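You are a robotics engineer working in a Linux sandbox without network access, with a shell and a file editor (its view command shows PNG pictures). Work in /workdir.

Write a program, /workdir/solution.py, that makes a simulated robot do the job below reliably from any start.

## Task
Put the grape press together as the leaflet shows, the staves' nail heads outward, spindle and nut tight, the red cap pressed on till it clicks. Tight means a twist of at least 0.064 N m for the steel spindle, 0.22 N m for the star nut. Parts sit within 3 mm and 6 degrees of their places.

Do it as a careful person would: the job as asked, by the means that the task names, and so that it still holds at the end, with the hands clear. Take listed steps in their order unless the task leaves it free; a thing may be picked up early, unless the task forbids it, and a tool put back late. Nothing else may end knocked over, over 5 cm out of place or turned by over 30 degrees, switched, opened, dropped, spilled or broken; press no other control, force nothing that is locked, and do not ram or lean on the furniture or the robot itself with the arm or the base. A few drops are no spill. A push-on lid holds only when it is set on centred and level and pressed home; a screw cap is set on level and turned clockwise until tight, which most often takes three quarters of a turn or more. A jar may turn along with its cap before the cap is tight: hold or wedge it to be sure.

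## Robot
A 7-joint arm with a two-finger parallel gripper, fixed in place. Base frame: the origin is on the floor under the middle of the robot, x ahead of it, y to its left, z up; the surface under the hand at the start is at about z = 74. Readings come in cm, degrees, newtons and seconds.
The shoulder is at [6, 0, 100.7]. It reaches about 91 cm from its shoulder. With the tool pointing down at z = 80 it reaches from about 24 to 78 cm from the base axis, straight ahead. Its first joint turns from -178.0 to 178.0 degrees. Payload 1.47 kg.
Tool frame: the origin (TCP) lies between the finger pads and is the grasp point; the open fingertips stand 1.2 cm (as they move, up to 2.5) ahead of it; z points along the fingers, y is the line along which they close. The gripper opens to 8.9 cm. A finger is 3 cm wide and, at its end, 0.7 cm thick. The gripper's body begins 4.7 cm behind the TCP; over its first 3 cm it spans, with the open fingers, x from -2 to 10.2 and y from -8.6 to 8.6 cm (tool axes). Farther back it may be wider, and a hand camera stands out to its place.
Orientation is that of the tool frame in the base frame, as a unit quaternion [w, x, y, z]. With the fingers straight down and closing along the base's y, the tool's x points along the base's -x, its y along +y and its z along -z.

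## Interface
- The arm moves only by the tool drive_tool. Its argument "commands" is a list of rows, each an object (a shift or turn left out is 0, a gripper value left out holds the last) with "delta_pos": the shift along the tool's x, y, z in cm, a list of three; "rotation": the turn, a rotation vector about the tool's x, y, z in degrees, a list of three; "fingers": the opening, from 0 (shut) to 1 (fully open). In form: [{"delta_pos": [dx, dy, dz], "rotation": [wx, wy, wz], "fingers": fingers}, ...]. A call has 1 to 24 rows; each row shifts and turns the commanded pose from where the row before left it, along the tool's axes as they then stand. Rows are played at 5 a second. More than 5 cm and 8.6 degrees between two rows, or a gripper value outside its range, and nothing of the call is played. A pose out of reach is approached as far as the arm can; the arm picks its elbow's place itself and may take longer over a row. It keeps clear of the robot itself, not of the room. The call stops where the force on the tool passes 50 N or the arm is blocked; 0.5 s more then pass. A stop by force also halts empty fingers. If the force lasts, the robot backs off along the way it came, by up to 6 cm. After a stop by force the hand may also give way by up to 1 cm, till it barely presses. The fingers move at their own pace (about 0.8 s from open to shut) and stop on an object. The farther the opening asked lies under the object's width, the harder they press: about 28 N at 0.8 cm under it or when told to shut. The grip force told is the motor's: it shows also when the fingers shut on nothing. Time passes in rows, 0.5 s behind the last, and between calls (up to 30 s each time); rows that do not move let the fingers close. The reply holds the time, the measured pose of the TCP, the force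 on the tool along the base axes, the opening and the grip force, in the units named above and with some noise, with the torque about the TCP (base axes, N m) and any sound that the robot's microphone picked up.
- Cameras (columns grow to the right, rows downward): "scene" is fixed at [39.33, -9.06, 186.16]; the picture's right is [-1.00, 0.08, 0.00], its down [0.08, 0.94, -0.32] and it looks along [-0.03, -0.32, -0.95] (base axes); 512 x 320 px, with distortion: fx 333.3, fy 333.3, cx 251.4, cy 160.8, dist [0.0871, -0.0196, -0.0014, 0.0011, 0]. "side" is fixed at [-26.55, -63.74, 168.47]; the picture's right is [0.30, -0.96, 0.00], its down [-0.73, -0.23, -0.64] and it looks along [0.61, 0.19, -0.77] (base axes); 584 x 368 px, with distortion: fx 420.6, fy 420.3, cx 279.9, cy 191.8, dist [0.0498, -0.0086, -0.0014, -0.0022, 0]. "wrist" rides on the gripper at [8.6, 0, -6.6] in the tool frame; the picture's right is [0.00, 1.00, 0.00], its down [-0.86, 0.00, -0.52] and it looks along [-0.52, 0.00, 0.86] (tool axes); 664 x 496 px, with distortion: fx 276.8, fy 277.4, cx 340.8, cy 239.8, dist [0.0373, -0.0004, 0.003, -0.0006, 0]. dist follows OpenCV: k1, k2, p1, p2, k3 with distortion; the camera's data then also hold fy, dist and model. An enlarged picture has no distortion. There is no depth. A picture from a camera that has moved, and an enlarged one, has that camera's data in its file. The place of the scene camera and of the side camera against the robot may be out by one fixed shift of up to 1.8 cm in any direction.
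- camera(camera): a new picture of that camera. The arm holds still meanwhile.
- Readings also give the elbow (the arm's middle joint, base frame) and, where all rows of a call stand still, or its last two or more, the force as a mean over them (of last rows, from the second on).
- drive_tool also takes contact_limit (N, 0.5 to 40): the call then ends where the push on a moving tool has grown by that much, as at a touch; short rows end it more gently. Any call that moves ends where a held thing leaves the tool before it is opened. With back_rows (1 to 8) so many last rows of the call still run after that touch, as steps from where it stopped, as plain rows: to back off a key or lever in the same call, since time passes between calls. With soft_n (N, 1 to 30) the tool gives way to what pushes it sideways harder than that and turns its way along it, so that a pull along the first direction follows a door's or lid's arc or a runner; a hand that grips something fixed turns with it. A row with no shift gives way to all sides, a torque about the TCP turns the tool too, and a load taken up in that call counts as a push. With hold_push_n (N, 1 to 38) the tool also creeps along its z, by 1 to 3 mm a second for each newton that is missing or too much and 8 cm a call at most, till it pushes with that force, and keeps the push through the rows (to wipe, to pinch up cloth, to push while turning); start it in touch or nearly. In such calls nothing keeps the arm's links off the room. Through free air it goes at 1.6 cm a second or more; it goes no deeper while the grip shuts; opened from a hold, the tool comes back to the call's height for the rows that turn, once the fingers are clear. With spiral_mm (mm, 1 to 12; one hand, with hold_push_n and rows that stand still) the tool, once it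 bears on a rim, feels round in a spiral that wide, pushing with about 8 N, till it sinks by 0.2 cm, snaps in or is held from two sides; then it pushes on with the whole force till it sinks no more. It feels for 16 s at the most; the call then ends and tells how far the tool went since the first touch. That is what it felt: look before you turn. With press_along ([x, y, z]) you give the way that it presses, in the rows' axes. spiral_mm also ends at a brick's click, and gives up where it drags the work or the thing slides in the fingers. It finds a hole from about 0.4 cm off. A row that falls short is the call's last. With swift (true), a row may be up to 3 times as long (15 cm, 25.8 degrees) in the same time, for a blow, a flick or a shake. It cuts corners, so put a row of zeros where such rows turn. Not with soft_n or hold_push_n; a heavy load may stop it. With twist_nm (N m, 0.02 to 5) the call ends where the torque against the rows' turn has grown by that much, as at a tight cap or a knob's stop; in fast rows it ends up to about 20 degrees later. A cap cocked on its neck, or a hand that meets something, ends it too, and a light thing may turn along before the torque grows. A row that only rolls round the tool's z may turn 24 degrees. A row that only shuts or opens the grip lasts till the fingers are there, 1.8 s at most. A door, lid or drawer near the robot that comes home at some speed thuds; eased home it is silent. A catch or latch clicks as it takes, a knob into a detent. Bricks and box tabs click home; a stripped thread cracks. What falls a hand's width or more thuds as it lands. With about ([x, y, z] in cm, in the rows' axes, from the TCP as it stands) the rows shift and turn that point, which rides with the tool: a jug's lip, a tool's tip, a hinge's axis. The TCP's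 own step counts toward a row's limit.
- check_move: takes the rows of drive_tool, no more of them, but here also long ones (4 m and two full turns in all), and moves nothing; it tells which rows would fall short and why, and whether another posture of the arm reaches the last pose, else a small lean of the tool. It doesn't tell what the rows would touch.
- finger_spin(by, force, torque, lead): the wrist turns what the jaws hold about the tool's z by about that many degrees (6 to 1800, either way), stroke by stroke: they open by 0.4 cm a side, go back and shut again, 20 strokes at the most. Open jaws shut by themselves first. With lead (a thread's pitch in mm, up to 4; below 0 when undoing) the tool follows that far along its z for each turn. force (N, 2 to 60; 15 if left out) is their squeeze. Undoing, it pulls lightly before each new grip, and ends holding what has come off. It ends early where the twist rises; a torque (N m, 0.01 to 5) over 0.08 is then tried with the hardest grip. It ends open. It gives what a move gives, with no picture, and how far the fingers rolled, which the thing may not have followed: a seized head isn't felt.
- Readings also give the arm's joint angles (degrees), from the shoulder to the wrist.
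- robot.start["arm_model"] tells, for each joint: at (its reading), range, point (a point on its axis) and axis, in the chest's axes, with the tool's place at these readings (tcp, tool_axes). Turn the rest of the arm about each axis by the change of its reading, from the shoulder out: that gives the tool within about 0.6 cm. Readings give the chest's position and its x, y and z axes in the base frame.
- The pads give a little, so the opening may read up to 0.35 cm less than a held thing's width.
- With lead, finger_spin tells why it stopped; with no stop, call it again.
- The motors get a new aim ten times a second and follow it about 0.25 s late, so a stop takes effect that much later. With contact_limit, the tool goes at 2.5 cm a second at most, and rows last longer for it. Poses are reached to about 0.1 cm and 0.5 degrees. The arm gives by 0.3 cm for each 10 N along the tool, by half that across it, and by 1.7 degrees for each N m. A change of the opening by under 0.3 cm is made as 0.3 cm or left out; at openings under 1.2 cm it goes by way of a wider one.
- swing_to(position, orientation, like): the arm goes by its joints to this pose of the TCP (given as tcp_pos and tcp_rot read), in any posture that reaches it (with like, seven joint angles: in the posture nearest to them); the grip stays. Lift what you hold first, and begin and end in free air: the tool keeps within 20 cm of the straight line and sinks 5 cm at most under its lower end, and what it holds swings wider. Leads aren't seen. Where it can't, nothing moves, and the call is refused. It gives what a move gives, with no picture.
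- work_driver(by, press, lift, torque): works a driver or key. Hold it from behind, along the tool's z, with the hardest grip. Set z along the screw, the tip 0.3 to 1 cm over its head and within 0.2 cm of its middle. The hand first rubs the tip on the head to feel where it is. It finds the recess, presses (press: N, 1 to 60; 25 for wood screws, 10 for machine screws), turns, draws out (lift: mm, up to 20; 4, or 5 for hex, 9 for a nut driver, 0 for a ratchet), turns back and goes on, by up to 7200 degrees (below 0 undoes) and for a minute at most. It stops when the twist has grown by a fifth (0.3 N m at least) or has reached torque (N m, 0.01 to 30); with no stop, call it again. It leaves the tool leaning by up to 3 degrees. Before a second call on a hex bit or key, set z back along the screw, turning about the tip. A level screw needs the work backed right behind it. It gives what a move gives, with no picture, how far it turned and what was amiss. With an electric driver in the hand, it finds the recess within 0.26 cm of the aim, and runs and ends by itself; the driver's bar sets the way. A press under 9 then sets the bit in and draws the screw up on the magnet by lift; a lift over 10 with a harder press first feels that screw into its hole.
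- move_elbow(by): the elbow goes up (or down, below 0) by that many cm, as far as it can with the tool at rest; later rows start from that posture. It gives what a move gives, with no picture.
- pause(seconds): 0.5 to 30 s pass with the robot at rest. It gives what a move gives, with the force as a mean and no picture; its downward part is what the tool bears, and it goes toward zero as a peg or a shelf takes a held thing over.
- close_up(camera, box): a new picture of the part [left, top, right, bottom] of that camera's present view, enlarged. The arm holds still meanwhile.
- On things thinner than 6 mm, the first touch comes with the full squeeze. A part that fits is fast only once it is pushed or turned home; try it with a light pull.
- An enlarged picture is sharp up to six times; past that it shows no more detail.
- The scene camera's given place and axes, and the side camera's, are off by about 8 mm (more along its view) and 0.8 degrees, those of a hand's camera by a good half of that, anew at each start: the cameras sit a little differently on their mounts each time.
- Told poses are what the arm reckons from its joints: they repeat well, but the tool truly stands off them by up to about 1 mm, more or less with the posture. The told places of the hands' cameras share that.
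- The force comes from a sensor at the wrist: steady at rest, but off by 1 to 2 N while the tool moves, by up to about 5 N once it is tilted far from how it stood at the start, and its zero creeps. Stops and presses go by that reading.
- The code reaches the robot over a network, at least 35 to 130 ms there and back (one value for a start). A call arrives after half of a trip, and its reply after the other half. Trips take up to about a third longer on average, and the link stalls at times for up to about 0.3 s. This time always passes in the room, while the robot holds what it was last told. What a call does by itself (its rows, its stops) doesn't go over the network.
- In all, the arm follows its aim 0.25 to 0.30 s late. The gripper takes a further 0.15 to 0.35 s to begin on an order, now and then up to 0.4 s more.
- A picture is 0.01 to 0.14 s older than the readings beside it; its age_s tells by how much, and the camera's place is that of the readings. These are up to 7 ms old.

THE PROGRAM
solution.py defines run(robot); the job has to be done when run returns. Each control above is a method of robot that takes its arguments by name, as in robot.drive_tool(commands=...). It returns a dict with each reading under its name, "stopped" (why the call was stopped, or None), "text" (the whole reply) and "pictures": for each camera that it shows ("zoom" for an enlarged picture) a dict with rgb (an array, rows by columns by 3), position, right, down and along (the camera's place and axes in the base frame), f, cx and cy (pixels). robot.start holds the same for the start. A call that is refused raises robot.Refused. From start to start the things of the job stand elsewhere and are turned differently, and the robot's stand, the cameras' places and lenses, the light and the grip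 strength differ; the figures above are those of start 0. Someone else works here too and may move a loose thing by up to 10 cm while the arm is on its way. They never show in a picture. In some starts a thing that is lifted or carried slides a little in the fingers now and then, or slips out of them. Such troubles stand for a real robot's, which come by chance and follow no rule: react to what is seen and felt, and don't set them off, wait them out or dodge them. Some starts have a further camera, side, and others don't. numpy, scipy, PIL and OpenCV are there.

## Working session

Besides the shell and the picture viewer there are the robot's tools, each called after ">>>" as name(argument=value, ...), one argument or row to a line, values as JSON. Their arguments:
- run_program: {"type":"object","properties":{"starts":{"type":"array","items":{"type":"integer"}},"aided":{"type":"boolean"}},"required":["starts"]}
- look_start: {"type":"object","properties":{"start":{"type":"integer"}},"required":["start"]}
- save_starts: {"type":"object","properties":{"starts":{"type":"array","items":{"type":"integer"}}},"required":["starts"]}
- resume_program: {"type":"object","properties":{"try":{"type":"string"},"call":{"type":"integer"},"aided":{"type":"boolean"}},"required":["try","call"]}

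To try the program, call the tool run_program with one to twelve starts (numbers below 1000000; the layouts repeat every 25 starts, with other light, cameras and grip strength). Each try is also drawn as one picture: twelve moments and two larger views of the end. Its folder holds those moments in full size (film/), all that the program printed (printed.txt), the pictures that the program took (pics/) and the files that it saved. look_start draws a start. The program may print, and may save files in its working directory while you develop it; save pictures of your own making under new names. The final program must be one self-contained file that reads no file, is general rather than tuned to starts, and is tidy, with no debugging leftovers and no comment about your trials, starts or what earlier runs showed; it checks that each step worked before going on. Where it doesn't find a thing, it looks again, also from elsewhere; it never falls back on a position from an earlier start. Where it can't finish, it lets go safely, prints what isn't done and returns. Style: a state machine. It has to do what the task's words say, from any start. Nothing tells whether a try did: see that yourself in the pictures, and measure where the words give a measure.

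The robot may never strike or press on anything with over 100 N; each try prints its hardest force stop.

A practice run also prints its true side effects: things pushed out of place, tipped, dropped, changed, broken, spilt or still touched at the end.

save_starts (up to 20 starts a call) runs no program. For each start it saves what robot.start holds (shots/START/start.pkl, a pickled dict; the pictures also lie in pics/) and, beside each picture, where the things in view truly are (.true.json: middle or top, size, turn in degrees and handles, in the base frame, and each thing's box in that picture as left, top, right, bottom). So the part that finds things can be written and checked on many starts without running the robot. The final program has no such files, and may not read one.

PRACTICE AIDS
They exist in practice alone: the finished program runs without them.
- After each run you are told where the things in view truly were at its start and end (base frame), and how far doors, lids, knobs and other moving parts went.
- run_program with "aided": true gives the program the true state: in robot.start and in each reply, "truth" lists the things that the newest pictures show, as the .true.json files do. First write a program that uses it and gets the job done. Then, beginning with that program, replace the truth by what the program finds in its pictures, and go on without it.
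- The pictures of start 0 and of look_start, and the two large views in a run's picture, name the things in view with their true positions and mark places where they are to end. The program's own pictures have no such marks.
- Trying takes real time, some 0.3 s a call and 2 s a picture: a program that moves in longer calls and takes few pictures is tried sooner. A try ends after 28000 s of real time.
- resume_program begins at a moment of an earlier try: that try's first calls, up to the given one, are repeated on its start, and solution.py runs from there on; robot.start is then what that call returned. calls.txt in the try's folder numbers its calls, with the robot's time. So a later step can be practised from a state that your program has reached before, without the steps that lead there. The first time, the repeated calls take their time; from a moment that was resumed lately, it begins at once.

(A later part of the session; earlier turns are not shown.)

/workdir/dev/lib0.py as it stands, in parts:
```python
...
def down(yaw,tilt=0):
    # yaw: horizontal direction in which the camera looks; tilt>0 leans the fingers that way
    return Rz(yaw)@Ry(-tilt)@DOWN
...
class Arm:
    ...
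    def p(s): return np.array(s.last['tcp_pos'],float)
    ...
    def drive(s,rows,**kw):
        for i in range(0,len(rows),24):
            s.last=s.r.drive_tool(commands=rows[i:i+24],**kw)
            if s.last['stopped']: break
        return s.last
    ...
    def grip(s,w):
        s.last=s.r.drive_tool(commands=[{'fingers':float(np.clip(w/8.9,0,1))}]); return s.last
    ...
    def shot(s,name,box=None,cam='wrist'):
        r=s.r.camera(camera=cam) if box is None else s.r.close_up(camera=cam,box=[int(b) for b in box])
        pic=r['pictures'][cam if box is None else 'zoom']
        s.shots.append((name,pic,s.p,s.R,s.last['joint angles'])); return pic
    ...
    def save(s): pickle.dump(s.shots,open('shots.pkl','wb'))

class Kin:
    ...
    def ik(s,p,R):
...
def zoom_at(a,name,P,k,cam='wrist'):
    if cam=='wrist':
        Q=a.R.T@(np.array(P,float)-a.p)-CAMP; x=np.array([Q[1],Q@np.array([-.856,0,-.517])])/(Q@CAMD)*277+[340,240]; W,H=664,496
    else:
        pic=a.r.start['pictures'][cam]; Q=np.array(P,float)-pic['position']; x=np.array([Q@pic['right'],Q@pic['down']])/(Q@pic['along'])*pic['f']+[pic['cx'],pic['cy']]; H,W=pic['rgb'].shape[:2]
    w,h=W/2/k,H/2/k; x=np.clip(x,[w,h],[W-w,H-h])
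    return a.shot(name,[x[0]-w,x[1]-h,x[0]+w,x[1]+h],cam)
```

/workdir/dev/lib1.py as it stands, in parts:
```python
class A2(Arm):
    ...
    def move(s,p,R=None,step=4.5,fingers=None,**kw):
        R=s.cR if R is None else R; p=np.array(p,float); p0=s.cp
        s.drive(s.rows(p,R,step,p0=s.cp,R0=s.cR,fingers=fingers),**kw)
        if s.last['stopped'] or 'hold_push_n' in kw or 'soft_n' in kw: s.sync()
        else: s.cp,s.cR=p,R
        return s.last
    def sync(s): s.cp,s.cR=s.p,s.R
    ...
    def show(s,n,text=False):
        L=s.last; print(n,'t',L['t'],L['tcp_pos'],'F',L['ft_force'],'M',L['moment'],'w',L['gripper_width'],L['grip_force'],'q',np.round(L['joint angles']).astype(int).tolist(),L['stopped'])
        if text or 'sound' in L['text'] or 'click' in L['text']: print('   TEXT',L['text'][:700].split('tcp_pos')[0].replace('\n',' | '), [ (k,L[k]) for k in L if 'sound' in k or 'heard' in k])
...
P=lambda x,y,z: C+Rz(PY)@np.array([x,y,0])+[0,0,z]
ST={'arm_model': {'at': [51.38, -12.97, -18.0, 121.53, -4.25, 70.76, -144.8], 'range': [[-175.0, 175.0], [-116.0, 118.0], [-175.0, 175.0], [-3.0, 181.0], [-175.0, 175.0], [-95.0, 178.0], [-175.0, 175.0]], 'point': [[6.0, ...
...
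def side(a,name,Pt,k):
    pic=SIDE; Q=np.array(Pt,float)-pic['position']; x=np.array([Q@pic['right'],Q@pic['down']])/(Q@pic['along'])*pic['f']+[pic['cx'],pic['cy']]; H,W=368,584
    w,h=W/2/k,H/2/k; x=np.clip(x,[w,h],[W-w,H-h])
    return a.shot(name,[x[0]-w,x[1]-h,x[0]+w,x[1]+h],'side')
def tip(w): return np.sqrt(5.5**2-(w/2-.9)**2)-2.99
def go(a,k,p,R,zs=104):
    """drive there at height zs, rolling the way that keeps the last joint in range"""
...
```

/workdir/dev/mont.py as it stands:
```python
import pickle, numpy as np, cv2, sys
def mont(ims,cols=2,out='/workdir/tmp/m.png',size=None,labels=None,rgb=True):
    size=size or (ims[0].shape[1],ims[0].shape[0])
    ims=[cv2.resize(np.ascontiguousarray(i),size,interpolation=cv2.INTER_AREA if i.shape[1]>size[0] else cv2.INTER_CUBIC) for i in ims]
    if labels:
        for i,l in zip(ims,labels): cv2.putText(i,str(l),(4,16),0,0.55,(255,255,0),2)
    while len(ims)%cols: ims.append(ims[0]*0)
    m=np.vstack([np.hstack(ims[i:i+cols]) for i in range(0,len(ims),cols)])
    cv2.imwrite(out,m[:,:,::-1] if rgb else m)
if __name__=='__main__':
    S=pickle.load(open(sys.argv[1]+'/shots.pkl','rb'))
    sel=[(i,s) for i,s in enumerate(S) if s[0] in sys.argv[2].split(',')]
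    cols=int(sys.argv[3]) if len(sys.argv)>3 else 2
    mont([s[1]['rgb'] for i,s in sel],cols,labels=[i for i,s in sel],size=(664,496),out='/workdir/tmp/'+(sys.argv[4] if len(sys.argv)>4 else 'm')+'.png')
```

```bash
cd /workdir; cat > dev/look.sh <<'E'
#!/bin/bash
cd /workdir; python3 dev/mont.py runs/$1 $2 ${3:-4} m; python3 -c "
import cv2;m=cv2.imread('tmp/m.png');f=min(1,1600/m.shape[1]);cv2.imwrite('tmp/m.png',cv2.resize(m,None,fx=f,fy=f,interpolation=cv2.INTER_AREA))"
E
chmod +x dev/look.sh; sed 's/stopped in row.*/STOP/' runs/012_start4/printed.txt | cut -c1-150; dev/look.sh 012_start4 w,s
```

```text
edge6 t 391.2 [61.6, 38.75, 84.27] F [-0.3, -0.3, 0.6] M [0.05, 0.0, 0.01] w 2.81 28.1 q [37, 35, -1, 97, -23, 27, 44] None
 seat t 400.0 [46.87, 35.95, 84.25] F [-0.7, -1.1, 3.3] M [0.03, 0.03, 0.02] w 2.81 27.8 q [43, 15, 0, 128, -38, 21, 66] None
edge7 t 413.5 [60.74, 43.6, 84.27] F [-0.2, -0.4, 0.6] M [0.02, 0.0, 0.0] w 2.81 27.8 q [40, 39, 1, 89, -24, 32, 48] None
 seat t 422.9 [46.11, 40.97, 84.24] F [-0.6, -0.5, 2.2] M [0.01, -0.03, 0.01] w 2.81 27.8 q [47, 19, 0, 120, -37, 25, 69] None
edge8 t 435.8 [66.64, 39.68, 84.34] F [-0.2, -0.1, 0.2] M [0.05, -0.01, 0.01] w 2.81 27.2 q [36, 44, -1, 83, -18, 32, 38] None
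 seat t 446.1 [51.95, 36.93, 84.31] F [-0.3, -0.2, 0.6] M [0.11, -0.02, 0.01] w 2.81 27.8 q [43, 21, -4, 119, -31, 21, 57] None
edge9 t 458.9 [65.79, 44.59, 84.32] F [-0.3, 0.0, 0.4] M [0.03, -0.01, -0.01] w 2.81 28.1 q [39, 49, 0, 74, -19, 37, 41] None
 seat t 467.8 [51.13, 41.81, 84.3] F [0.0, -0.6, 2.1] M [0.04, 0.01, 0.0] w 2.81 27.9 q [48, 26, -3, 111, -30, 26, 60] None
stave6 t 481.6 [48.31, 36.21, 84.74] F [0.1, -0.3, 0.1] M [0.06, 0.03, -0.02] w 0.79 27.7 q [31, 25, 11, 105, -6, 51, -56] None
  in t 492.0 [53.86, 14.99, 92.36] F [-0.4, -0.2, 0.3] M [0.03, 0.05, -0.02] w 0.79 28.4 q [17, 9, 1, 114, 0, 58, -33] STOP
stave7 t 504.4 [47.26, 41.16, 84.7] F [0.1, -0.1, 0.4] M [0.03, -0.01, -0.02] w 0.79 28.0 q [32, 30, 15, 98, -9, 54, -50] None
  in t 513.6 [52.35, 11.77, 92.13] F [0.1, -0.2, 0.2] M [0.02, 0.02, -0.02] w 0.79 27.9 q [9, 4, 5, 120, 0, 56, -72] STOP
stave8 t 525.0 [52.93, 37.1, 84.6] F [0.1, -0.3, 0.3] M [0.07, 0.03, -0.02] w 0.79 27.7 q [26, 33, 15, 93, -10, 55, -56] None
  in t 536.6 [53.1, 8.34, 91.69] F [0.6, -1.0, -0.3] M [-0.01, -0.03, -0.02] w 0.79 27.7 q [2, 5, 8, 120, -1, 56, -111] None
stave9 t 554.8 [51.98, 41.96, 84.6] F [0.1, -0.1, 0.2] M [0.04, 0.02, -0.03] w 0.79 27.9 q [42, 36, 0, 86, 0, 58, 122] None
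  in t 566.4 [55.8, 6.15, 91.67] F [0.1, -0.2, 0.1] M [0.06, 0.02, -0.01] w 0.79 28.1 q [11, 9, -4, 114, 1, 57, 28] None
hoop t 581.1 [38.74, 9.11, 76.74] F [0.3, 0.0, 0.6] M [0.02, -0.05, -0.04] w 1.01 28.0 q [26, 1, -10, 156, 1, 23, -79] None
 over t 588.8 [57.41, 2.98, 99.93] F [0.1, 0.0, -2.2] M [-0.16, 0.02, -0.03] w 1.01 28.0 q [18, 8, -16, 102, 2, 71, -85] None
 down t 596.8 [57.42, 2.97, 90.99] F [0.5, -0.1, -1.2] M [-0.07, 0.0, -0.03] w 1.01 28.0 q [17, 12, -15, 112, 4, 57, -86] STOP
expected [57.36939164  3.00741432 90.94543526]
board t 612.2 [54.44, -18.65, 82.8] F [0.0, 0.0, 0.3] M [0.05, 0.0, -0.02] w 4.0 28.2 q [7, 22, -30, 116, 16, 45, 35] None
 top t 622.3 [59.67, 11.22, 99.3] F [0.3, -0.1, -0.4] M [0.05, 0.04, -0.02] w 4.0 27.2 q [23, 14, -13, 95, 3, 71, 14] None
 mid t 625.7 [59.64, 11.18, 94.33] F [0.1, 0.1, -0.3] M [0.02, 0.01, -0.01] w 4.0 27.6 q [26, 16, -16, 101, 5, 63, 12] None
 down t 630.4 [60.01, 11.21, 91.4] F [0.3, -0.1, 0.3] M [0.05, 0.0, -0.02] w 4.0 28.2 q [26, 19, -16, 103, 6, 59, 12] STOP
expected [60.00564642 11.25484791 91.39887743]
board t 646.1 [55.56, -32.47, 82.85] F [0.2, -0.2, 0.0] M [0.06, 0.04, -0.02] w 4.0 27.5 q [-10, 35, -28, 96, 19, 54, -12] None
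 top t 662.9 [56.06, 11.63, 99.29] F [0.2, -0.3, -0.3] M [0.08, 0.02, -0.03] w 4.0 27.5 q [4, 8, 10, 103, -2, 70, -162] None
 mid t 666.5 [56.01, 11.6, 94.36] F [0.3, 0.0, -0.4] M [0.04, 0.03, -0.02] w 4.0 27.8 q [4, 10, 10, 109, -2, 62, -162] None
 down t 671.1 [55.81, 11.62, 91.47] F [0.3, -0.4, 0.5] M [0.09, 0.04, -0.02] w 4.0 27.1 q [4, 11, 10, 112, -2, 57, -162] STOP
expected [55.81435358 11.52515209 91.39887743]
plate t 688.8 [39.71, -1.53, 76.3] F [0.4, 0.1, 0.0] M [0.04, 0.06, -0.02] w 5.33 27.4 q [-15, 2, 13, 156, -1, 22, 2] None
 down t 704.0 [57.82, 11.42, 92.94] F [0.3, -0.2, 0.2] M [0.08, 0.01, -0.02] w 5.33 27.7 q [-7, 14, 21, 107, -6, 60, 20] STOP
expected [57.91       11.39       92.97139516]
```

View /workdir/tmp/m.png

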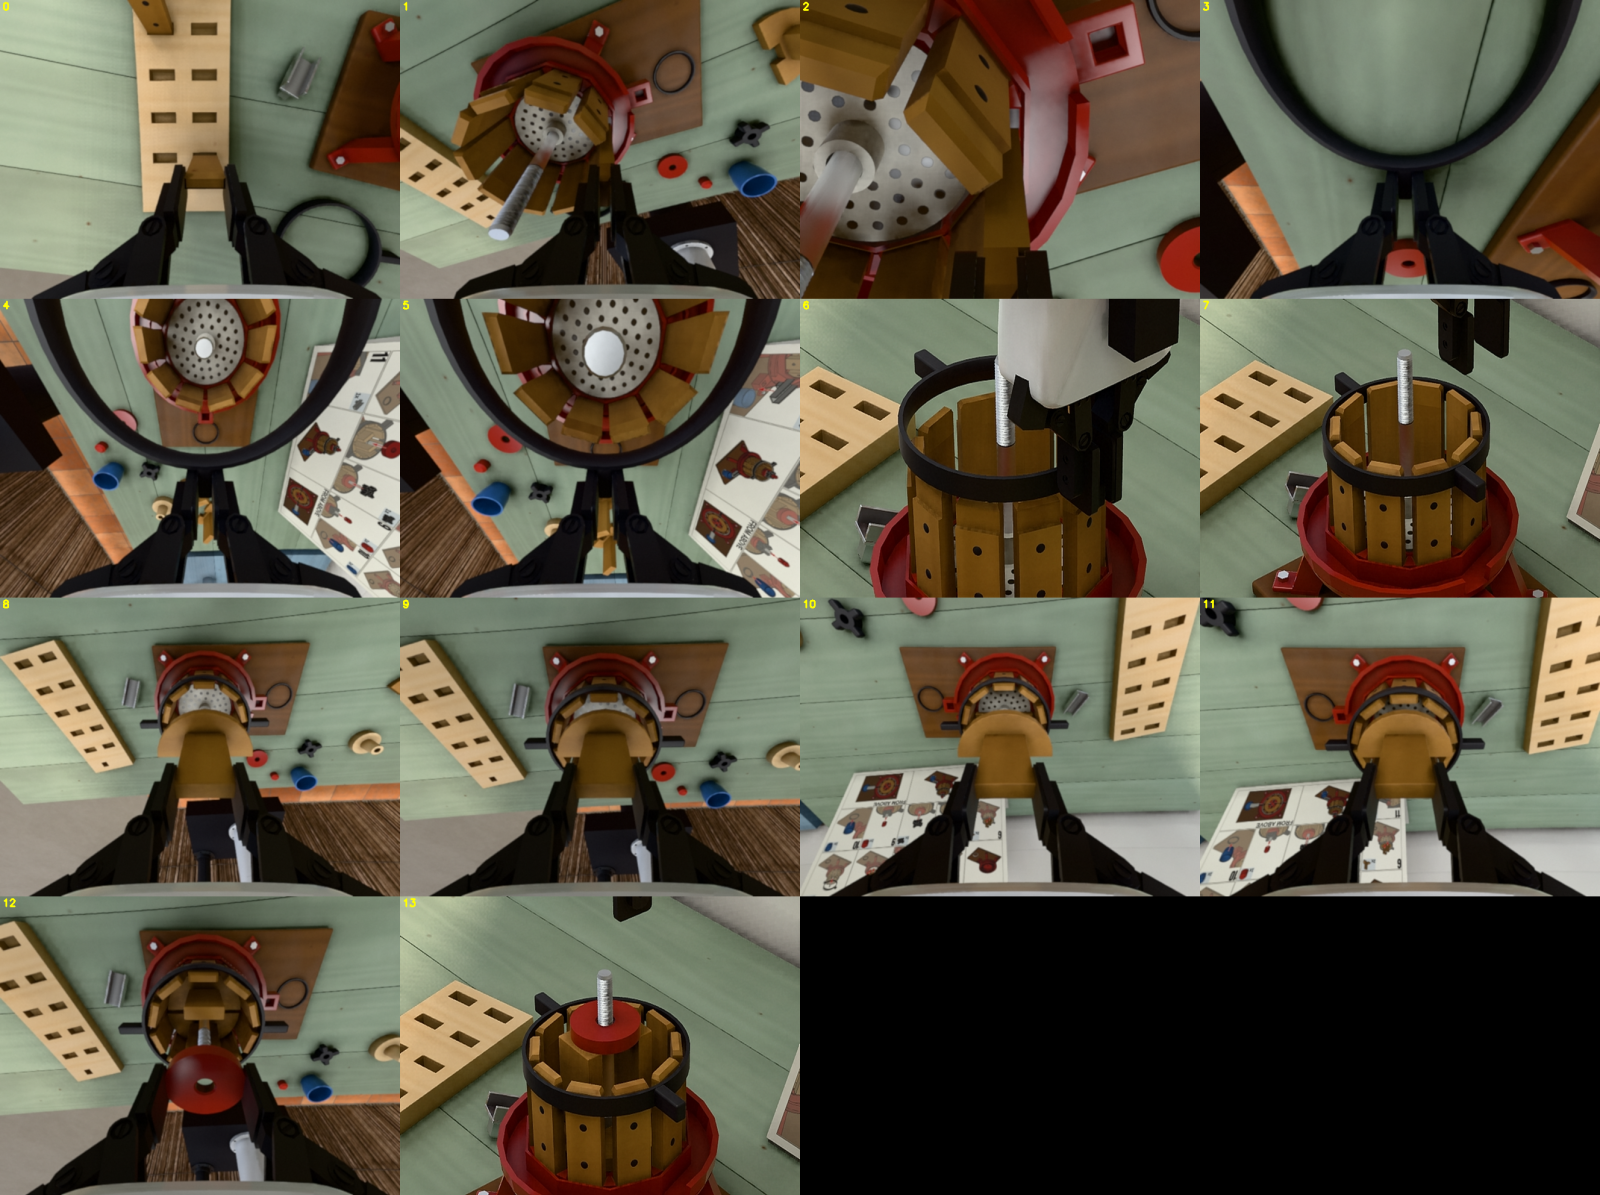

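```bash
cd /workdir/dev; cat > e6.py <<'E'
def run(robot):
    a=A2(robot); k=Kin(ST)
    z=tip(5.35)+.35; p0=np.array([42.53,-14.44,74+z])
    R0=min([down(-159.3+90*i) for i in range(4)],key=lambda R:abs(k.ik(p0,R)[0][6]))
    go(a,k,p0+[0,0,4],R0); a.grip(6.6); a.move(p0,step=1,contact_limit=5); a.grip(0); a.show('nut'); a.shot('w')
    az=np.degrees(np.arctan2(11.39,51.91)); R1=down(az+180+135)
    p1=P(0,0,95.27+z)
    go(a,k,p1+[0,0,1],R1); a.shot('w'); a.move(p1-[0,0,1],step=.15,contact_limit=4); a.show('touch'); print('expected',p1)
    a.drive([{'rotation':[0,0,15]}]*18,hold_push_n=5,twist_nm=.2); a.sync(); a.show('first'); side(a,'s',P(0,0,94),6)
    a.move(a.cp+[0,0,.1]); a.drive([{},{},{}]); a.show('pull'); a.move(a.cp-[0,0,.1])
    for i in range(30):
        a.grip(6.4); a.drive([{'rotation':[0,0,-22.5]}]*12); a.grip(0)
        fast=a.p[2]>91.6+z+.6
        if fast: a.drive([{'rotation':[0,0,22.5],'delta_pos':[0,0,.15/12]}]*12+[{},{}],twist_nm=.2)
        else: a.drive([{'rotation':[0,0,11.25],'delta_pos':[0,0,.15/24]}]*24,twist_nm=.15)
        a.show('stroke%d'%i)
        if i%5==0: side(a,'s',P(0,0,94),6); a.shot('w')
        if a.last['stopped']: break
    side(a,'s',P(0,0,94),6); a.save()
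    a.drive([{}]*5); a.show('still')
    for i in range(10):
        a.drive([{'rotation':[0,0,1]}]*3+[{}]*3); a.show('tight')
        if abs(a.last['moment'][2])>.3: break
    a.grip(6.6); a.sync(); a.move(a.cp+[0,0,8]); a.show('free')
    # cap
    z=tip(2.2)+.4; p0=np.array([33.22,-7.05,74+z]); R=down(az+180)
    go(a,k,p0+[0,0,4],R); a.grip(3.6); a.move(p0,step=1,contact_limit=5); a.grip(0); a.show('cap'); a.shot('w')
    p1=P(0,0,95.27+z); go(a,k,p1+[0,0,1],R); a.shot('w'); a.move(p1-[0,0,1.6],step=.15,contact_limit=4); a.show('touch',True); print('expected',p1)
    side(a,'s',P(0,0,94),6)
    for i in range(14):
        a.move(a.cp-[0,0,.15]); a.show('press',False)
        if a.last['ft_force'][2]>38 or a.last['stopped']: break
    print(a.last['text']); a.grip(3.2); a.move(a.cp+[0,0,6]); side(a,'s',P(0,0,94),6); a.save()
E
cat lib0.py lib1.py e6.py > ../solution.py; tail -2 ../runs/012_start4/calls.txt
```

```text
314 706.7 s drive_tool
315 706.8 s close_up
```

>>> resume_program(
  try="runs/012_start4",
  call=174,
  aided=true,
)

```text
start 4: the program ran to its end; ended at 544 s after 68 calls; force stops 0; side effects: none; picture: runs/013_start4/film.png
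truly, at the start (base frame, cm): press pan middle [57.5, 6.4, 78.3], turned -94.0 degrees; oak stave middle [47.0, 41.0, 79.2], turned -80.0 degrees; oak stave middle [51.9, 41.9, 79.2], turned -80.0 degrees; oak stave middle [56.8, 42.8, 79.2], turned -80.0 degrees; oak stave middle [61.7, 43.7, 79.2], turned -80.0 degrees; oak stave middle [66.7, 44.6, 79.2], turned -80.0 degrees; oak stave middle [47.9, 36.1, 79.2], turned -80.0 degrees; oak stave middle [52.8, 37.0, 79.2], turned -80.0 degrees; oak stave middle [57.7, 37.9, 79.2], turned -80.0 degrees; oak stave middle [62.6, 38.8, 79.2], turned -80.0 degrees; oak stave middle [67.6, 39.7, 79.2], turned -80.0 degrees; drain grid middle [67.6, -23.6, 75.7], turned -87.0 degrees; iron hoop middle [38.2, 17.5, 74.7], turned -86.0 degrees; pressing board middle [54.7, -19.2, 78.0], turned -157.0 degrees; pressing board middle [56.0, -32.8, 78.0], turned -123.0 degrees; thrust plate middle [39.7, -1.6, 74.5], turned -75.0 degrees
truly, at the end (base frame, cm): press pan middle [57.5, 6.4, 78.3], turned -94.0 degrees; oak stave middle [62.3, 7.6, 85.4], turned 50.0 degrees; oak stave middle [62.8, 14.4, 85.4], turned 122.0 degrees; oak stave middle [56.4, 16.9, 85.4], turned -166.0 degrees; oak stave middle [47.1, 41.0, 79.2], turned -80.0 degrees; oak stave middle [66.7, 44.6, 79.2], turned -80.0 degrees; oak stave middle [59.4, 5.5, 85.4], turned 14.0 degrees; oak stave middle [63.6, 11.0, 85.4], turned 86.0 degrees; oak stave middle [60.0, 16.6, 85.4], turned 158.0 degrees; oak stave middle [47.9, 36.0, 79.2], turned -79.0 degrees; oak stave middle [38.2, -16.5, 74.5], turned -71.0 degrees; drain grid middle [57.9, 11.3, 82.7], turned -82.0 degrees; iron hoop middle [38.2, 17.5, 74.7], turned -86.0 degrees; pressing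 board middle [54.7, -19.2, 78.0], turned -157.0 degrees; pressing board middle [56.0, -32.8, 78.0], turned -123.0 degrees; thrust plate middle [39.7, -1.6, 74.5], turned -75.0 degrees
.9, 11.35, 97.15] F [-0.7, -0.3, 0.8] M [0.05, 0.01, -0.01] w 2.16 28.1 q [4, 12, 10, 102, -2, 66, 2] stopped in row 18: the force on the tool changed by as much as was asked; the commanded pose now lies on the row's line, as far along as the tool got
   TEXT t: 528.6 |  []
expected [57.91       11.39       98.17636243]
press t 529.6 [57.91, 11.38, 97.14] F [-1.3, -0.7, 3.5] M [0.03, 0.07, -0.02] w 2.16 27.6 q [4, 12, 10, 102, -2, 66, 2] None
press t 530.5 [57.92, 11.37, 97.14] F [-2.1, -1.0, 5.2] M [0.03, 0.06, -0.02] w 2.16 28.3 q [4, 12, 10, 102, -2, 66, 2] None
press t 531.4 [57.92, 11.38, 97.14] F [-2.7, -1.0, 6.4] M [0.01, 0.08, -0.01] w 2.16 27.7 q [4, 12, 10, 102, -2, 66, 2] None
press t 532.2 [57.94, 11.38, 97.13] F [-4.0, -1.5, 9.5] M [0.01, 0.12, -0.02] w 2.16 27.8 q [4, 12, 10, 102, -2, 66, 2] None
press t 533.1 [57.94, 11.38, 97.12] F [-5.0, -1.6, 10.9] M [0.01, 0.11, -0.02] w 2.16 28.2 q [4, 12, 10, 102, -2, 66, 2] None
press t 534.0 [57.98, 11.36, 97.1] F [-5.8, -1.8, 13.2] M [0.0, 0.13, -0.02] w 2.16 27.3 q [4, 12, 10, 102, -2, 66, 2] None
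press t 534.9 [57.9, 11.37, 97.0] F [-8.1, -2.4, 14.2] M [0.02, 0.16, 0.01] w 2.16 27.7 q [4, 12, 10, 102, -2, 66, 2] None
press t 535.7 [57.91, 11.37, 96.98] F [-7.0, -2.2, 14.9] M [0.03, 0.14, 0.01] w 2.16 27.5 q [4, 12, 10, 102, -2, 66, 2] None
press t 536.6 [57.97, 11.36, 96.83] F [-6.3, -2.1, 15.8] M [0.03, 0.12, 0.01] w 2.16 27.7 q [4, 12, 10, 103, -2, 65, 2] None
press t 537.5 [57.98, 11.36, 96.83] F [-8.9, -2.4, 18.3] M [-0.02, 0.12, 0.01] w 2.16 27.7 q [4, 12, 10, 103, -2, 65, 2] None
press t 538.3 [57.98, 11.36, 96.82] F [-9.3, -2.7, 19.7] M [0.01, 0.17, 0.01] w 2.16 28.1 q [4, 12, 10, 103, -2, 65, 2] None
press t 539.2 [58.06, 11.41, 96.68] F [-6.2, -2.3, 18.9] M [0.04, 0.13, 0.01] w 2.16 28.4 q [4, 12, 10, 103, -2, 65, 2] None
press t 540.0 [58.06, 11.41, 96.67] F [-8.9, -2.9, 22.0] M [0.03, 0.16, 0.01] w 2.16 28.0 q [4, 12, 10, 103, -2, 65, 2] None
press t 540.9 [58.06, 11.41, 96.67] F [-9.9, -3.2, 23.4] M [0.04, 0.16, 0.01] w 2.16 28.0 q [4, 12, 10, 103, -2, 65, 2] None
t: 540.9
tcp_pos: [58.06, 11.41, 96.67]
tcp_rot: [0.001, 0.994, 0.107, 0.008]
ft_force: [-9.9, -3.2, 23.4]
moment: [0.04, 0.16, 0.01]
gripper_width: 2.16
grip_force: 28.0
joint angles: [3.5, 11.7, 9.7, 103.0, -2.4, 64.6, 1.7]
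elbow: [16.9, 1.6, 128.31]
joints allow a turn about the tool's z of: [180.0, -180.0]
chest position: [-0.07, -0.02, 100.71]
chest axes: [[1.0, 0.0, 0.0007], [0.0, 1.0, 0.0002], [-0.0007, -0.0002, 1.0]]
```

```bash
cd /workdir; sed 's/stopped in row \([0-9]*\): \(.\{50\}\).*/STOP \1 \2/' runs/013_start4/printed.txt | cut -c1-190 | head -24; dev/look.sh 013_start4 w,s
```

```text
nut t 451.0 [42.53, -14.46, 76.46] F [0.0, 0.0, 0.4] M [0.03, -0.01, -0.01] w 5.4 28.0 q [-4, 10, -17, 145, 7, 26, -47] None
touch t 464.9 [57.94, 11.39, 97.68] F [-0.2, -0.2, 0.3] M [0.05, 0.0, -0.02] w 5.4 27.5 q [14, 12, -2, 101, 0, 68, -136] STOP 12 the force on the tool changed by as much as was as
expected [57.91     11.39     97.835706]
first t 469.2 [57.92, 11.44, 97.64] F [-0.3, 0.9, 4.0] M [0.09, 0.02, -0.01] w 5.4 27.8 q [32, 12, -21, 101, 5, 67, 132] None
pull t 471.5 [57.93, 11.38, 97.68] F [0.2, 1.4, 2.8] M [0.08, 0.0, -0.01] w 5.4 28.0 q [32, 12, -21, 101, 5, 67, 132] None
stroke0 t 480.5 [57.92, 11.41, 97.68] F [-0.2, -0.1, 1.5] M [0.04, 0.05, -0.02] w 0.0 21.5 q [9, 11, 3, 101, -1, 67, -114] STOP 3 the held thing left the tool; the commanded pose i
still t 482.6 [57.96, 11.37, 97.68] F [0.1, -0.1, 0.1] M [0.03, 0.0, -0.02] w 0.0 21.6 q [9, 11, 3, 101, -1, 67, -114] None
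tight t 484.5 [57.96, 11.37, 97.68] F [0.1, -0.1, 0.2] M [0.05, 0.02, -0.03] w 0.0 21.2 q [10, 11, 3, 101, -1, 67, -111] None
tight t 486.4 [57.96, 11.36, 97.68] F [0.3, 0.0, 0.2] M [0.02, 0.03, -0.03] w 0.0 21.4 q [10, 11, 3, 101, -1, 67, -108] None
tight t 488.2 [57.9, 11.33, 97.69] F [0.1, -0.1, 0.1] M [0.05, 0.01, -0.02] w 0.0 21.3 q [10, 11, 3, 101, -1, 67, -106] None
tight t 490.1 [57.9, 11.32, 97.69] F [0.3, -0.2, 0.3] M [0.04, 0.04, -0.02] w 0.0 21.3 q [10, 11, 2, 101, 0, 67, -103] None
tight t 492.0 [57.9, 11.31, 97.69] F [0.2, 0.1, 0.2] M [0.01, 0.02, -0.03] w 0.0 20.7 q [10, 11, 2, 101, 0, 67, -100] None
tight t 493.8 [57.89, 11.32, 97.69] F [0.2, 0.1, 0.3] M [0.02, 0.03, -0.03] w 0.0 21.3 q [11, 11, 2, 101, 0, 67, -96] None
tight t 495.7 [57.89, 11.33, 97.69] F [0.1, -0.1, 0.3] M [0.04, 0.0, -0.02] w 0.0 20.9 q [11, 11, 2, 101, 0, 67, -93] None
tight t 497.6 [57.89, 11.34, 97.69] F [0.2, -0.1, 0.2] M [0.03, 0.02, -0.02] w 0.0 21.3 q [11, 11, 2, 101, 0, 67, -91] None
tight t 499.4 [57.89, 11.34, 97.7] F [0.0, -0.1, 0.2] M [0.03, 0.0, -0.02] w 0.0 21.1 q [11, 11, 1, 101, 0, 67, -88] None
tight t 501.3 [57.89, 11.34, 97.7] F [0.3, 0.0, 0.1] M [0.03, 0.04, -0.02] w 0.0 21.3 q [11, 11, 1, 101, 0, 67, -85] None
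free t 504.2 [57.9, 11.36, 105.67] F [0.3, 0.0, -0.2] M [0.04, 0.03, -0.02] w 6.61 0.0 q [11, 10, 1, 90, 0, 80, -85] None
cap t 517.0 [33.17, -6.96, 76.83] F [0.1, -0.2, 0.4] M [0.07, 0.01, -0.02] w 2.16 27.9 q [-7, -9, -8, 167, -3, 22, -24] None
touch t 528.6 [57.9, 11.35, 97.15] F [-0.7, -0.3, 0.8] M [0.05, 0.01, -0.01] w 2.16 28.1 q [4, 12, 10, 102, -2, 66, 2] STOP 18 the force on the tool changed by as much as was as
   TEXT t: 528.6 |  []
expected [57.91       11.39       98.17636243]
press t 529.6 [57.91, 11.38, 97.14] F [-1.3, -0.7, 3.5] M [0.03, 0.07, -0.02] w 2.16 27.6 q [4, 12, 10, 102, -2, 66, 2] None
press t 530.5 [57.92, 11.37, 97.14] F [-2.1, -1.0, 5.2] M [0.03, 0.06, -0.02] w 2.16 28.3 q [4, 12, 10, 102, -2, 66, 2] None
```

View /workdir/tmp/m.png

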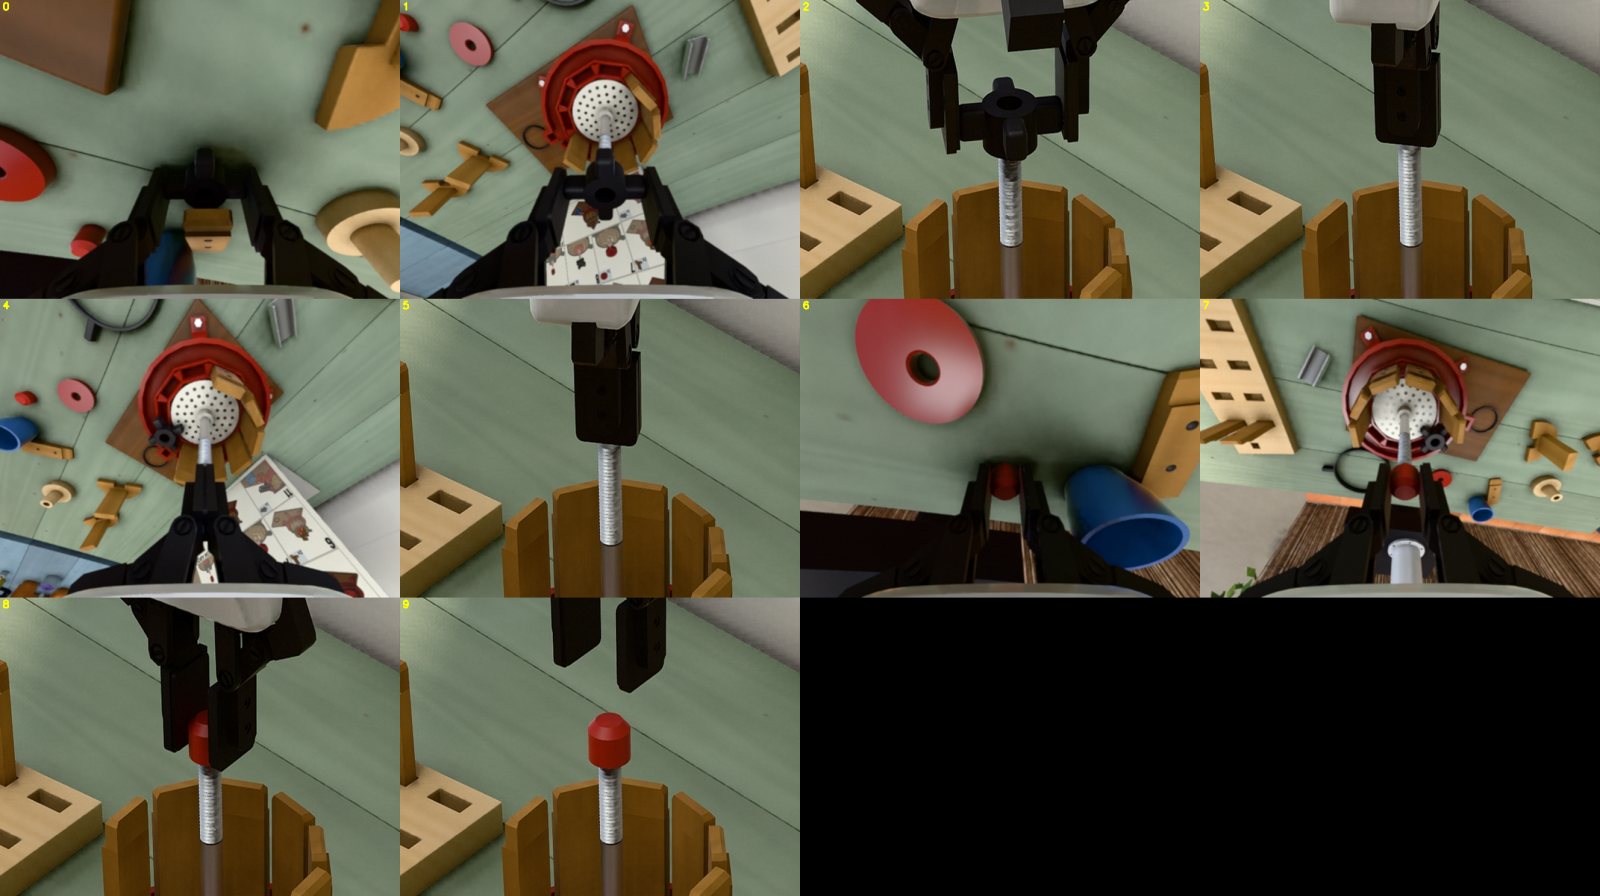

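```bash
cd /workdir/dev; cat > e6.py <<'E'
def run(robot):
    a=A2(robot); k=Kin(ST)
    z=tip(5.35)+.35; p0=np.array([42.53,-14.44,74+z])
    R0=min([down(-159.3+90*i) for i in range(4)],key=lambda R:abs(k.ik(p0,R)[0][6]))
    go(a,k,p0+[0,0,4],R0); a.grip(6.6); a.move(p0,step=1,contact_limit=5); a.grip(0); a.show('nut')
    az=np.degrees(np.arctan2(11.39,51.91)); R1=down(az+180+165)
    p1=P(0,0,95.27+z)
    go(a,k,p1+[0,0,1],R1); a.show('over'); zoom_at(a,'w',a.p+[0,0,-2],3); side(a,'s',P(0,0,96),6); a.move(p1-[0,0,1],step=.15,contact_limit=4); a.show('touch'); print('expected',p1)
    zoom_at(a,'w',a.p+[0,0,-2],3)
    a.drive([{}]*3,hold_push_n=8,spiral_mm=3); a.show('spiral'); print(a.last['text'][-300:]); zoom_at(a,'w',a.p+[0,0,-2],3)
    for i in range(7):
        a.drive([{'rotation':[0,0,12]}]*4,hold_push_n=6,twist_nm=.2); a.show('turn')
    zoom_at(a,'w',a.p+[0,0,-2],3); side(a,'s',P(0,0,96),6)
    a.sync()
    for i in range(3): a.move(a.cp+[0,0,.15]); a.show('pull')
    a.save()
E
cat lib0.py lib1.py e6.py > ../solution.py
```

```text
(no output)
```

>>> resume_program(
  try="runs/012_start4",
  call=315,
  aided=true,
)

```text
start 4: the program ran to its end; ended at 760 s after 28 calls; force stops 0; side effects: bp nut is still touched; picture: runs/014_start4/film.png
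truly, at the start (base frame, cm): press pan middle [57.5, 6.4, 78.3], turned -94.0 degrees; oak stave middle [47.0, 41.0, 79.2], turned -80.0 degrees; oak stave middle [51.9, 41.9, 79.2], turned -80.0 degrees; oak stave middle [56.8, 42.8, 79.2], turned -80.0 degrees; oak stave middle [61.7, 43.7, 79.2], turned -80.0 degrees; oak stave middle [66.7, 44.6, 79.2], turned -80.0 degrees; oak stave middle [47.9, 36.1, 79.2], turned -80.0 degrees; oak stave middle [52.8, 37.0, 79.2], turned -80.0 degrees; oak stave middle [57.7, 37.9, 79.2], turned -80.0 degrees; oak stave middle [62.6, 38.8, 79.2], turned -80.0 degrees; oak stave middle [67.6, 39.7, 79.2], turned -80.0 degrees; drain grid middle [67.6, -23.6, 75.7], turned -87.0 degrees; iron hoop middle [38.2, 17.5, 74.7], turned -86.0 degrees; pressing board middle [54.7, -19.2, 78.0], turned -157.0 degrees; pressing board middle [56.0, -32.8, 78.0], turned -123.0 degrees; thrust plate middle [39.7, -1.6, 74.5], turned -75.0 degrees
truly, at the end (base frame, cm): press pan middle [57.5, 6.4, 78.3], turned -94.0 degrees; oak stave middle [62.3, 7.6, 85.4], turned 50.0 degrees; oak stave middle [62.8, 14.4, 85.4], turned 122.0 degrees; oak stave middle [56.4, 16.9, 85.4], turned -166.0 degrees; oak stave middle [52.0, 11.7, 85.4], turned -93.0 degrees; oak stave middle [55.7, 5.9, 85.4], turned -22.0 degrees; oak stave middle [59.3, 5.7, 85.4], turned 14.0 degrees; oak stave middle [63.6, 11.0, 85.4], turned 85.0 degrees; oak stave middle [60.0, 16.6, 85.4], turned 158.0 degrees; oak stave middle [53.3, 15.0, 85.4], turned -130.0 degrees; oak stave middle [52.9, 8.2, 85.4], turned -58.0 degrees; drain grid middle [57.9, 11.3, 82.7], turned -82.0 degrees; iron hoop middle [57.9, 11.4, 88.9], turned -94.0 degrees; pressing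 board middle [60.6, 11.1, 86.6], turned -94.0 degrees; pressing board middle [55.1, 11.6, 86.6], turned 86.0 degrees; thrust plate middle [57.8, 11.3, 91.1], turned -75.0 degrees
nut t 717.5 [42.46, -14.39, 76.52] F [0.5, 0.3, 0.0] M [0.04, 0.01, -0.02] w 5.4 28.1 q [-21, 9, 0, 145, 1, 26, -43] None
over t 729.6 [57.91, 11.37, 98.85] F [0.3, 0.1, -0.8] M [0.03, 0.04, -0.02] w 5.4 27.3 q [-2, 12, 15, 100, -3, 69, -163] None
touch t 733.3 [57.92, 11.37, 96.8] F [0.1, -0.1, -1.1] M [0.05, 0.0, -0.02] w 5.4 27.0 q [-2, 12, 15, 102, -4, 66, -162] None
expected [57.91     11.39     97.835706]
spiral t 746.0 [57.9, 11.36, 95.15] F [0.6, -0.8, -0.2] M [0.12, 0.05, -0.01] w 5.4 27.8 q [-2, 12, 15, 105, -4, 62, -161] stopped in row 3: it sank and bears again, or is held from two sides; the commanded pose is now the measured one
 z of: [340.0, -10.0]
the tool went since the first touch: [-0.06, 0.0, -0.02]
chest position: [0.01, -0.01, 100.69]
chest axes: [[1.0, 0.0001, 0.0], [-0.0001, 1.0, 0.0], [0.0, 0.0, 1.0]]
stopped in row 3: it sank and bears again, or is held from two sides; the commanded pose is now the measured one
turn t 747.6 [57.89, 11.34, 95.13] F [-2.2, -2.0, 5.6] M [-0.23, 0.4, 0.01] w 5.4 27.9 q [2, 12, 11, 105, -4, 62, -113] None
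turn t 749.0 [57.87, 11.33, 95.1] F [-1.2, -2.3, 3.7] M [-0.09, 0.36, 0.02] w 5.4 28.0 q [6, 12, 7, 105, -2, 63, -66] None
turn t 750.6 [57.84, 11.34, 95.05] F [-4.2, -2.7, 4.5] M [0.02, 0.29, 0.01] w 5.4 27.5 q [10, 12, 3, 105, -1, 62, -19] None
turn t 752.3 [57.83, 11.37, 95.03] F [-3.5, -1.1, 3.8] M [-0.24, 0.09, 0.02] w 5.4 27.2 q [13, 12, -1, 105, -1, 62, 29] None
turn t 753.7 [57.86, 11.41, 95.0] F [-3.1, -0.7, 3.9] M [-0.22, 0.38, 0.01] w 5.4 28.0 q [17, 12, -5, 105, 0, 63, 76] None
turn t 755.3 [57.88, 11.41, 94.97] F [-0.5, -1.1, 3.4] M [0.03, 0.35, 0.02] w 5.4 27.5 q [20, 12, -9, 105, 2, 62, 123] None
turn t 756.8 [57.89, 11.4, 94.93] F [-0.8, -0.9, 3.6] M [0.04, 0.23, 0.02] w 5.4 27.2 q [24, 12, -13, 106, 2, 62, 171] None
pull t 757.9 [57.89, 11.4, 94.93] F [-0.1, -0.6, 2.6] M [0.05, 0.06, -0.02] w 5.4 27.4 q [24, 12, -13, 106, 3, 62, 171] None
pull t 758.8 [57.88, 11.39, 94.93] F [1.1, -0.1, -1.0] M [0.05, -0.02, -0.04] w 5.4 27.5 q [24, 12, -13, 106, 2, 62, 171] None
pull t 759.6 [57.88, 11.39, 94.93] F [1.3, 0.0, -4.4] M [0.07, -0.02, -0.04] w 5.4 26.9 q [24, 12, -13, 106, 3, 62, 171] None
```

```bash
cd /workdir; sed 's/stopped in row \([0-9]*\): \(.\{50\}\).*/STOP \1 \2/' runs/014_start4/printed.txt | cut -c1-190 | head -9; dev/look.sh 014_start4 w,s 3; cat runs/014_start4/calls.txt | tail -28 | tr '\n' ';'
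```

```text
nut t 717.5 [42.46, -14.39, 76.52] F [0.5, 0.3, 0.0] M [0.04, 0.01, -0.02] w 5.4 28.1 q [-21, 9, 0, 145, 1, 26, -43] None
over t 729.6 [57.91, 11.37, 98.85] F [0.3, 0.1, -0.8] M [0.03, 0.04, -0.02] w 5.4 27.3 q [-2, 12, 15, 100, -3, 69, -163] None
touch t 733.3 [57.92, 11.37, 96.8] F [0.1, -0.1, -1.1] M [0.05, 0.0, -0.02] w 5.4 27.0 q [-2, 12, 15, 102, -4, 66, -162] None
expected [57.91     11.39     97.835706]
spiral t 746.0 [57.9, 11.36, 95.15] F [0.6, -0.8, -0.2] M [0.12, 0.05, -0.01] w 5.4 27.8 q [-2, 12, 15, 105, -4, 62, -161] STOP 3 it sank and bears again, or is held from two sides
 z of: [340.0, -10.0]
the tool went since the first touch: [-0.06, 0.0, -0.02]
chest position: [0.01, -0.01, 100.69]
chest axes: [[1.0, 0.0001, 0.0], [-0.0001, 1.0, 0.0], [0.0, 0.0, 1.0]]
316 707.7 s drive_tool;317 710.4 s drive_tool;318 712.6 s drive_tool;319 713.5 s drive_tool;320 715.7 s drive_tool;321 717.5 s drive_tool;322 719.6 s drive_tool;323 725.0 s drive_tool;324 728.5 s drive_tool;325 729.6 s drive_tool;326 729.7 s close_up;327 729.9 s close_up;328 733.3 s drive_tool;329 733.5 s close_up;330 746.0 s drive_tool;331 746.1 s close_up;332 747.6 s drive_tool;333 749.0 s drive_tool;334 750.6 s drive_tool;335 752.3 s drive_tool;336 753.7 s drive_tool;337 755.3 s drive_tool;338 756.8 s drive_tool;339 756.9 s close_up;340 757.0 s close_up;341 757.9 s drive_tool;342 758.8 s drive_tool;343 759.6 s drive_tool;
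```

View /workdir/tmp/m.png

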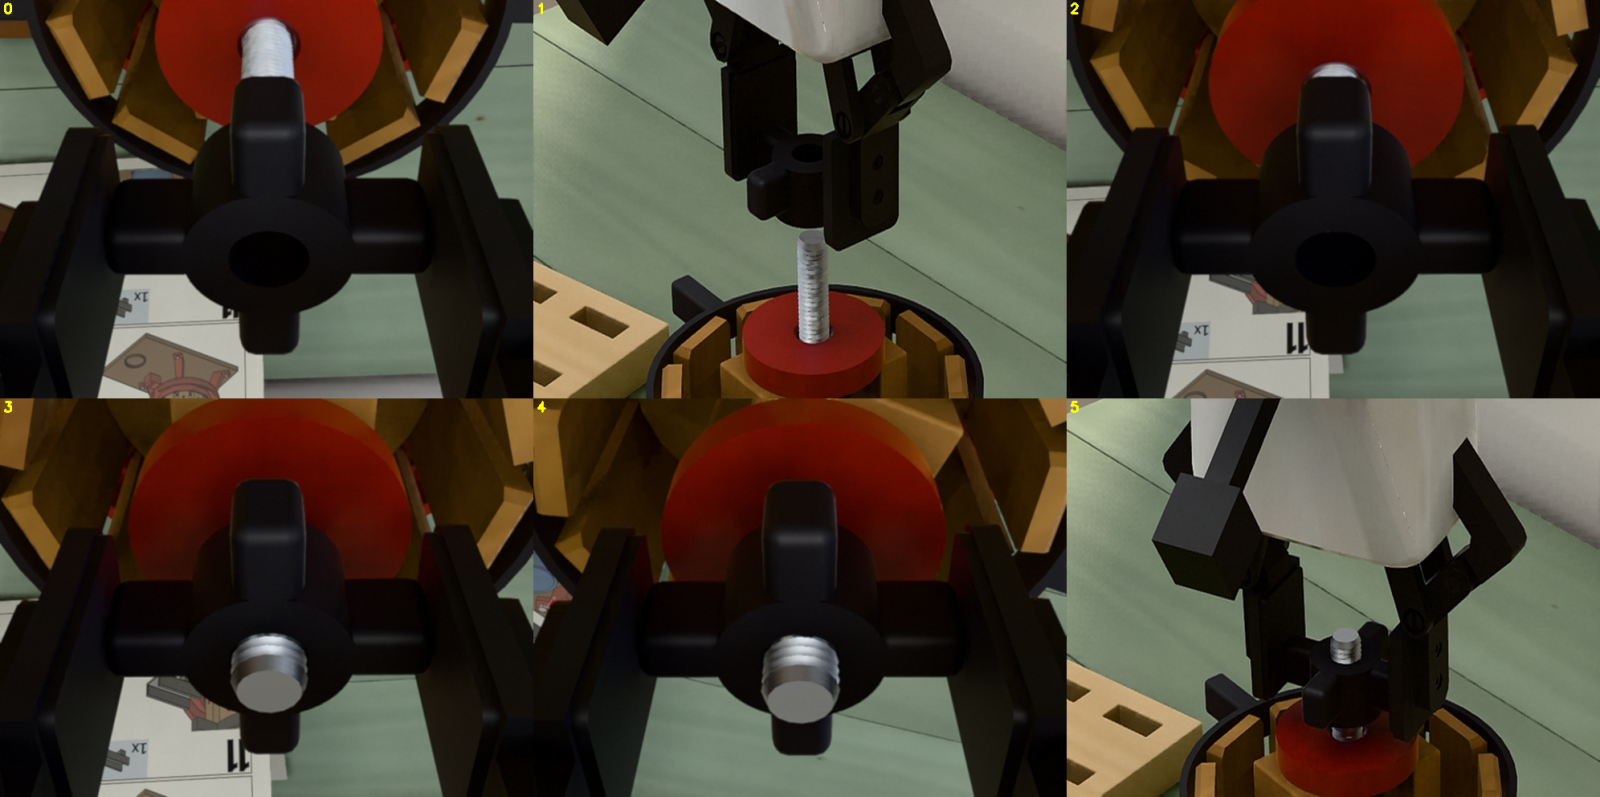

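```bash
cd /workdir/dev; cat > e6.py <<'E'
def run(robot):
    a=A2(robot); k=Kin(ST); az=np.degrees(np.arctan2(11.39,51.91))
    z=tip(5.35)+.35
    a.grip(6.5); a.drive([{'rotation':[0,0,-15]}]*3); a.sync(); a.drive([{'rotation':[0,0,22.5]}]*2)
    a.drive([{'rotation':[0,0,-22.5]}]*12); a.drive([{'rotation':[0,0,-22.5]}]*0+[{}]); a.show('back')
    for i in range(8):
        a.grip(0)
        a.drive([{'rotation':[0,0,11.25],'delta_pos':[0,0,.18/24]}]*24,twist_nm=.12)
        a.show('stroke%d'%i)
        if a.last['stopped']: break
        a.grip(6.4); a.drive([{'rotation':[0,0,-22.5]}]*12)
    a.drive([{}]*5); a.show('still')
    for i in range(14):
        a.drive([{'rotation':[0,0,1]}]*3+[{}]*3); a.show('tight'); print(a.last['tcp_rot'])
        if abs(a.last['moment'][2])>.3: break
    a.grip(6.6); a.drive([{}]*3); a.show('open'); a.sync(); a.move(a.cp+[0,0,8]); side(a,'s',P(0,0,94),6)
    # cap
    z=tip(2.2)+.4; p0=np.array([33.22,-7.05,74+z]); R=down(az+180)
    go(a,k,p0+[0,0,4],R); a.grip(3.6); a.move(p0,step=1,contact_limit=5); a.grip(0); a.show('cap')
    p1=P(0,0,95.27+z); go(a,k,p1+[0,0,1],R); a.move(p1-[0,0,1.6],step=.15,contact_limit=4); a.show('touch',True); print('expected',p1)
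    a.grip(3.2); a.move(a.cp+[0,0,3]); zoom_at(a,'w',P(0,0,95),4); a.grip(0); a.move(a.cp-[0,0,3],step=.2,contact_limit=4); a.show('top')
    for i in range(14):
        f=np.array(a.last['ft_force'])
        a.move(a.cp-[0,0,.15]+np.array([f[0],f[1],0])*.015); a.show('press',False)
        if a.last['ft_force'][2]>38 or a.last['stopped'] or 'click' in a.last['text']: break
    print(a.last['text'],list(a.last)); a.move(a.cp+[0,0,3]); a.move(a.cp-[0,0,4],step=.2,contact_limit=4); a.show('top'); a.move(a.cp+[0,0,6]); side(a,'s',P(0,0,94),6)
    # cup
    z=4.41-2+tip(5.6); p0=np.array([33.48,-14.02,74+z]); p1=P(15.97,0,75+z); R=down(PY+180)
    go(a,k,p0+[0,0,5],R,zs=106); a.grip(7); a.move(p0,step=1,contact_limit=5); a.grip(5.2); a.show('cup')
    go(a,k,p1+[0,0,3],R,zs=92); a.shot('w'); a.move(p1-[0,0,.4],step=.2,contact_limit=4); a.show(' down'); print('expected',p1); a.grip(6.8); a.move(a.cp+[0,0,8]); side(a,'s',P(12,0,79),5)
    a.save()
E
cat lib0.py lib1.py e6.py > ../solution.py
```

```text
(no output)
```

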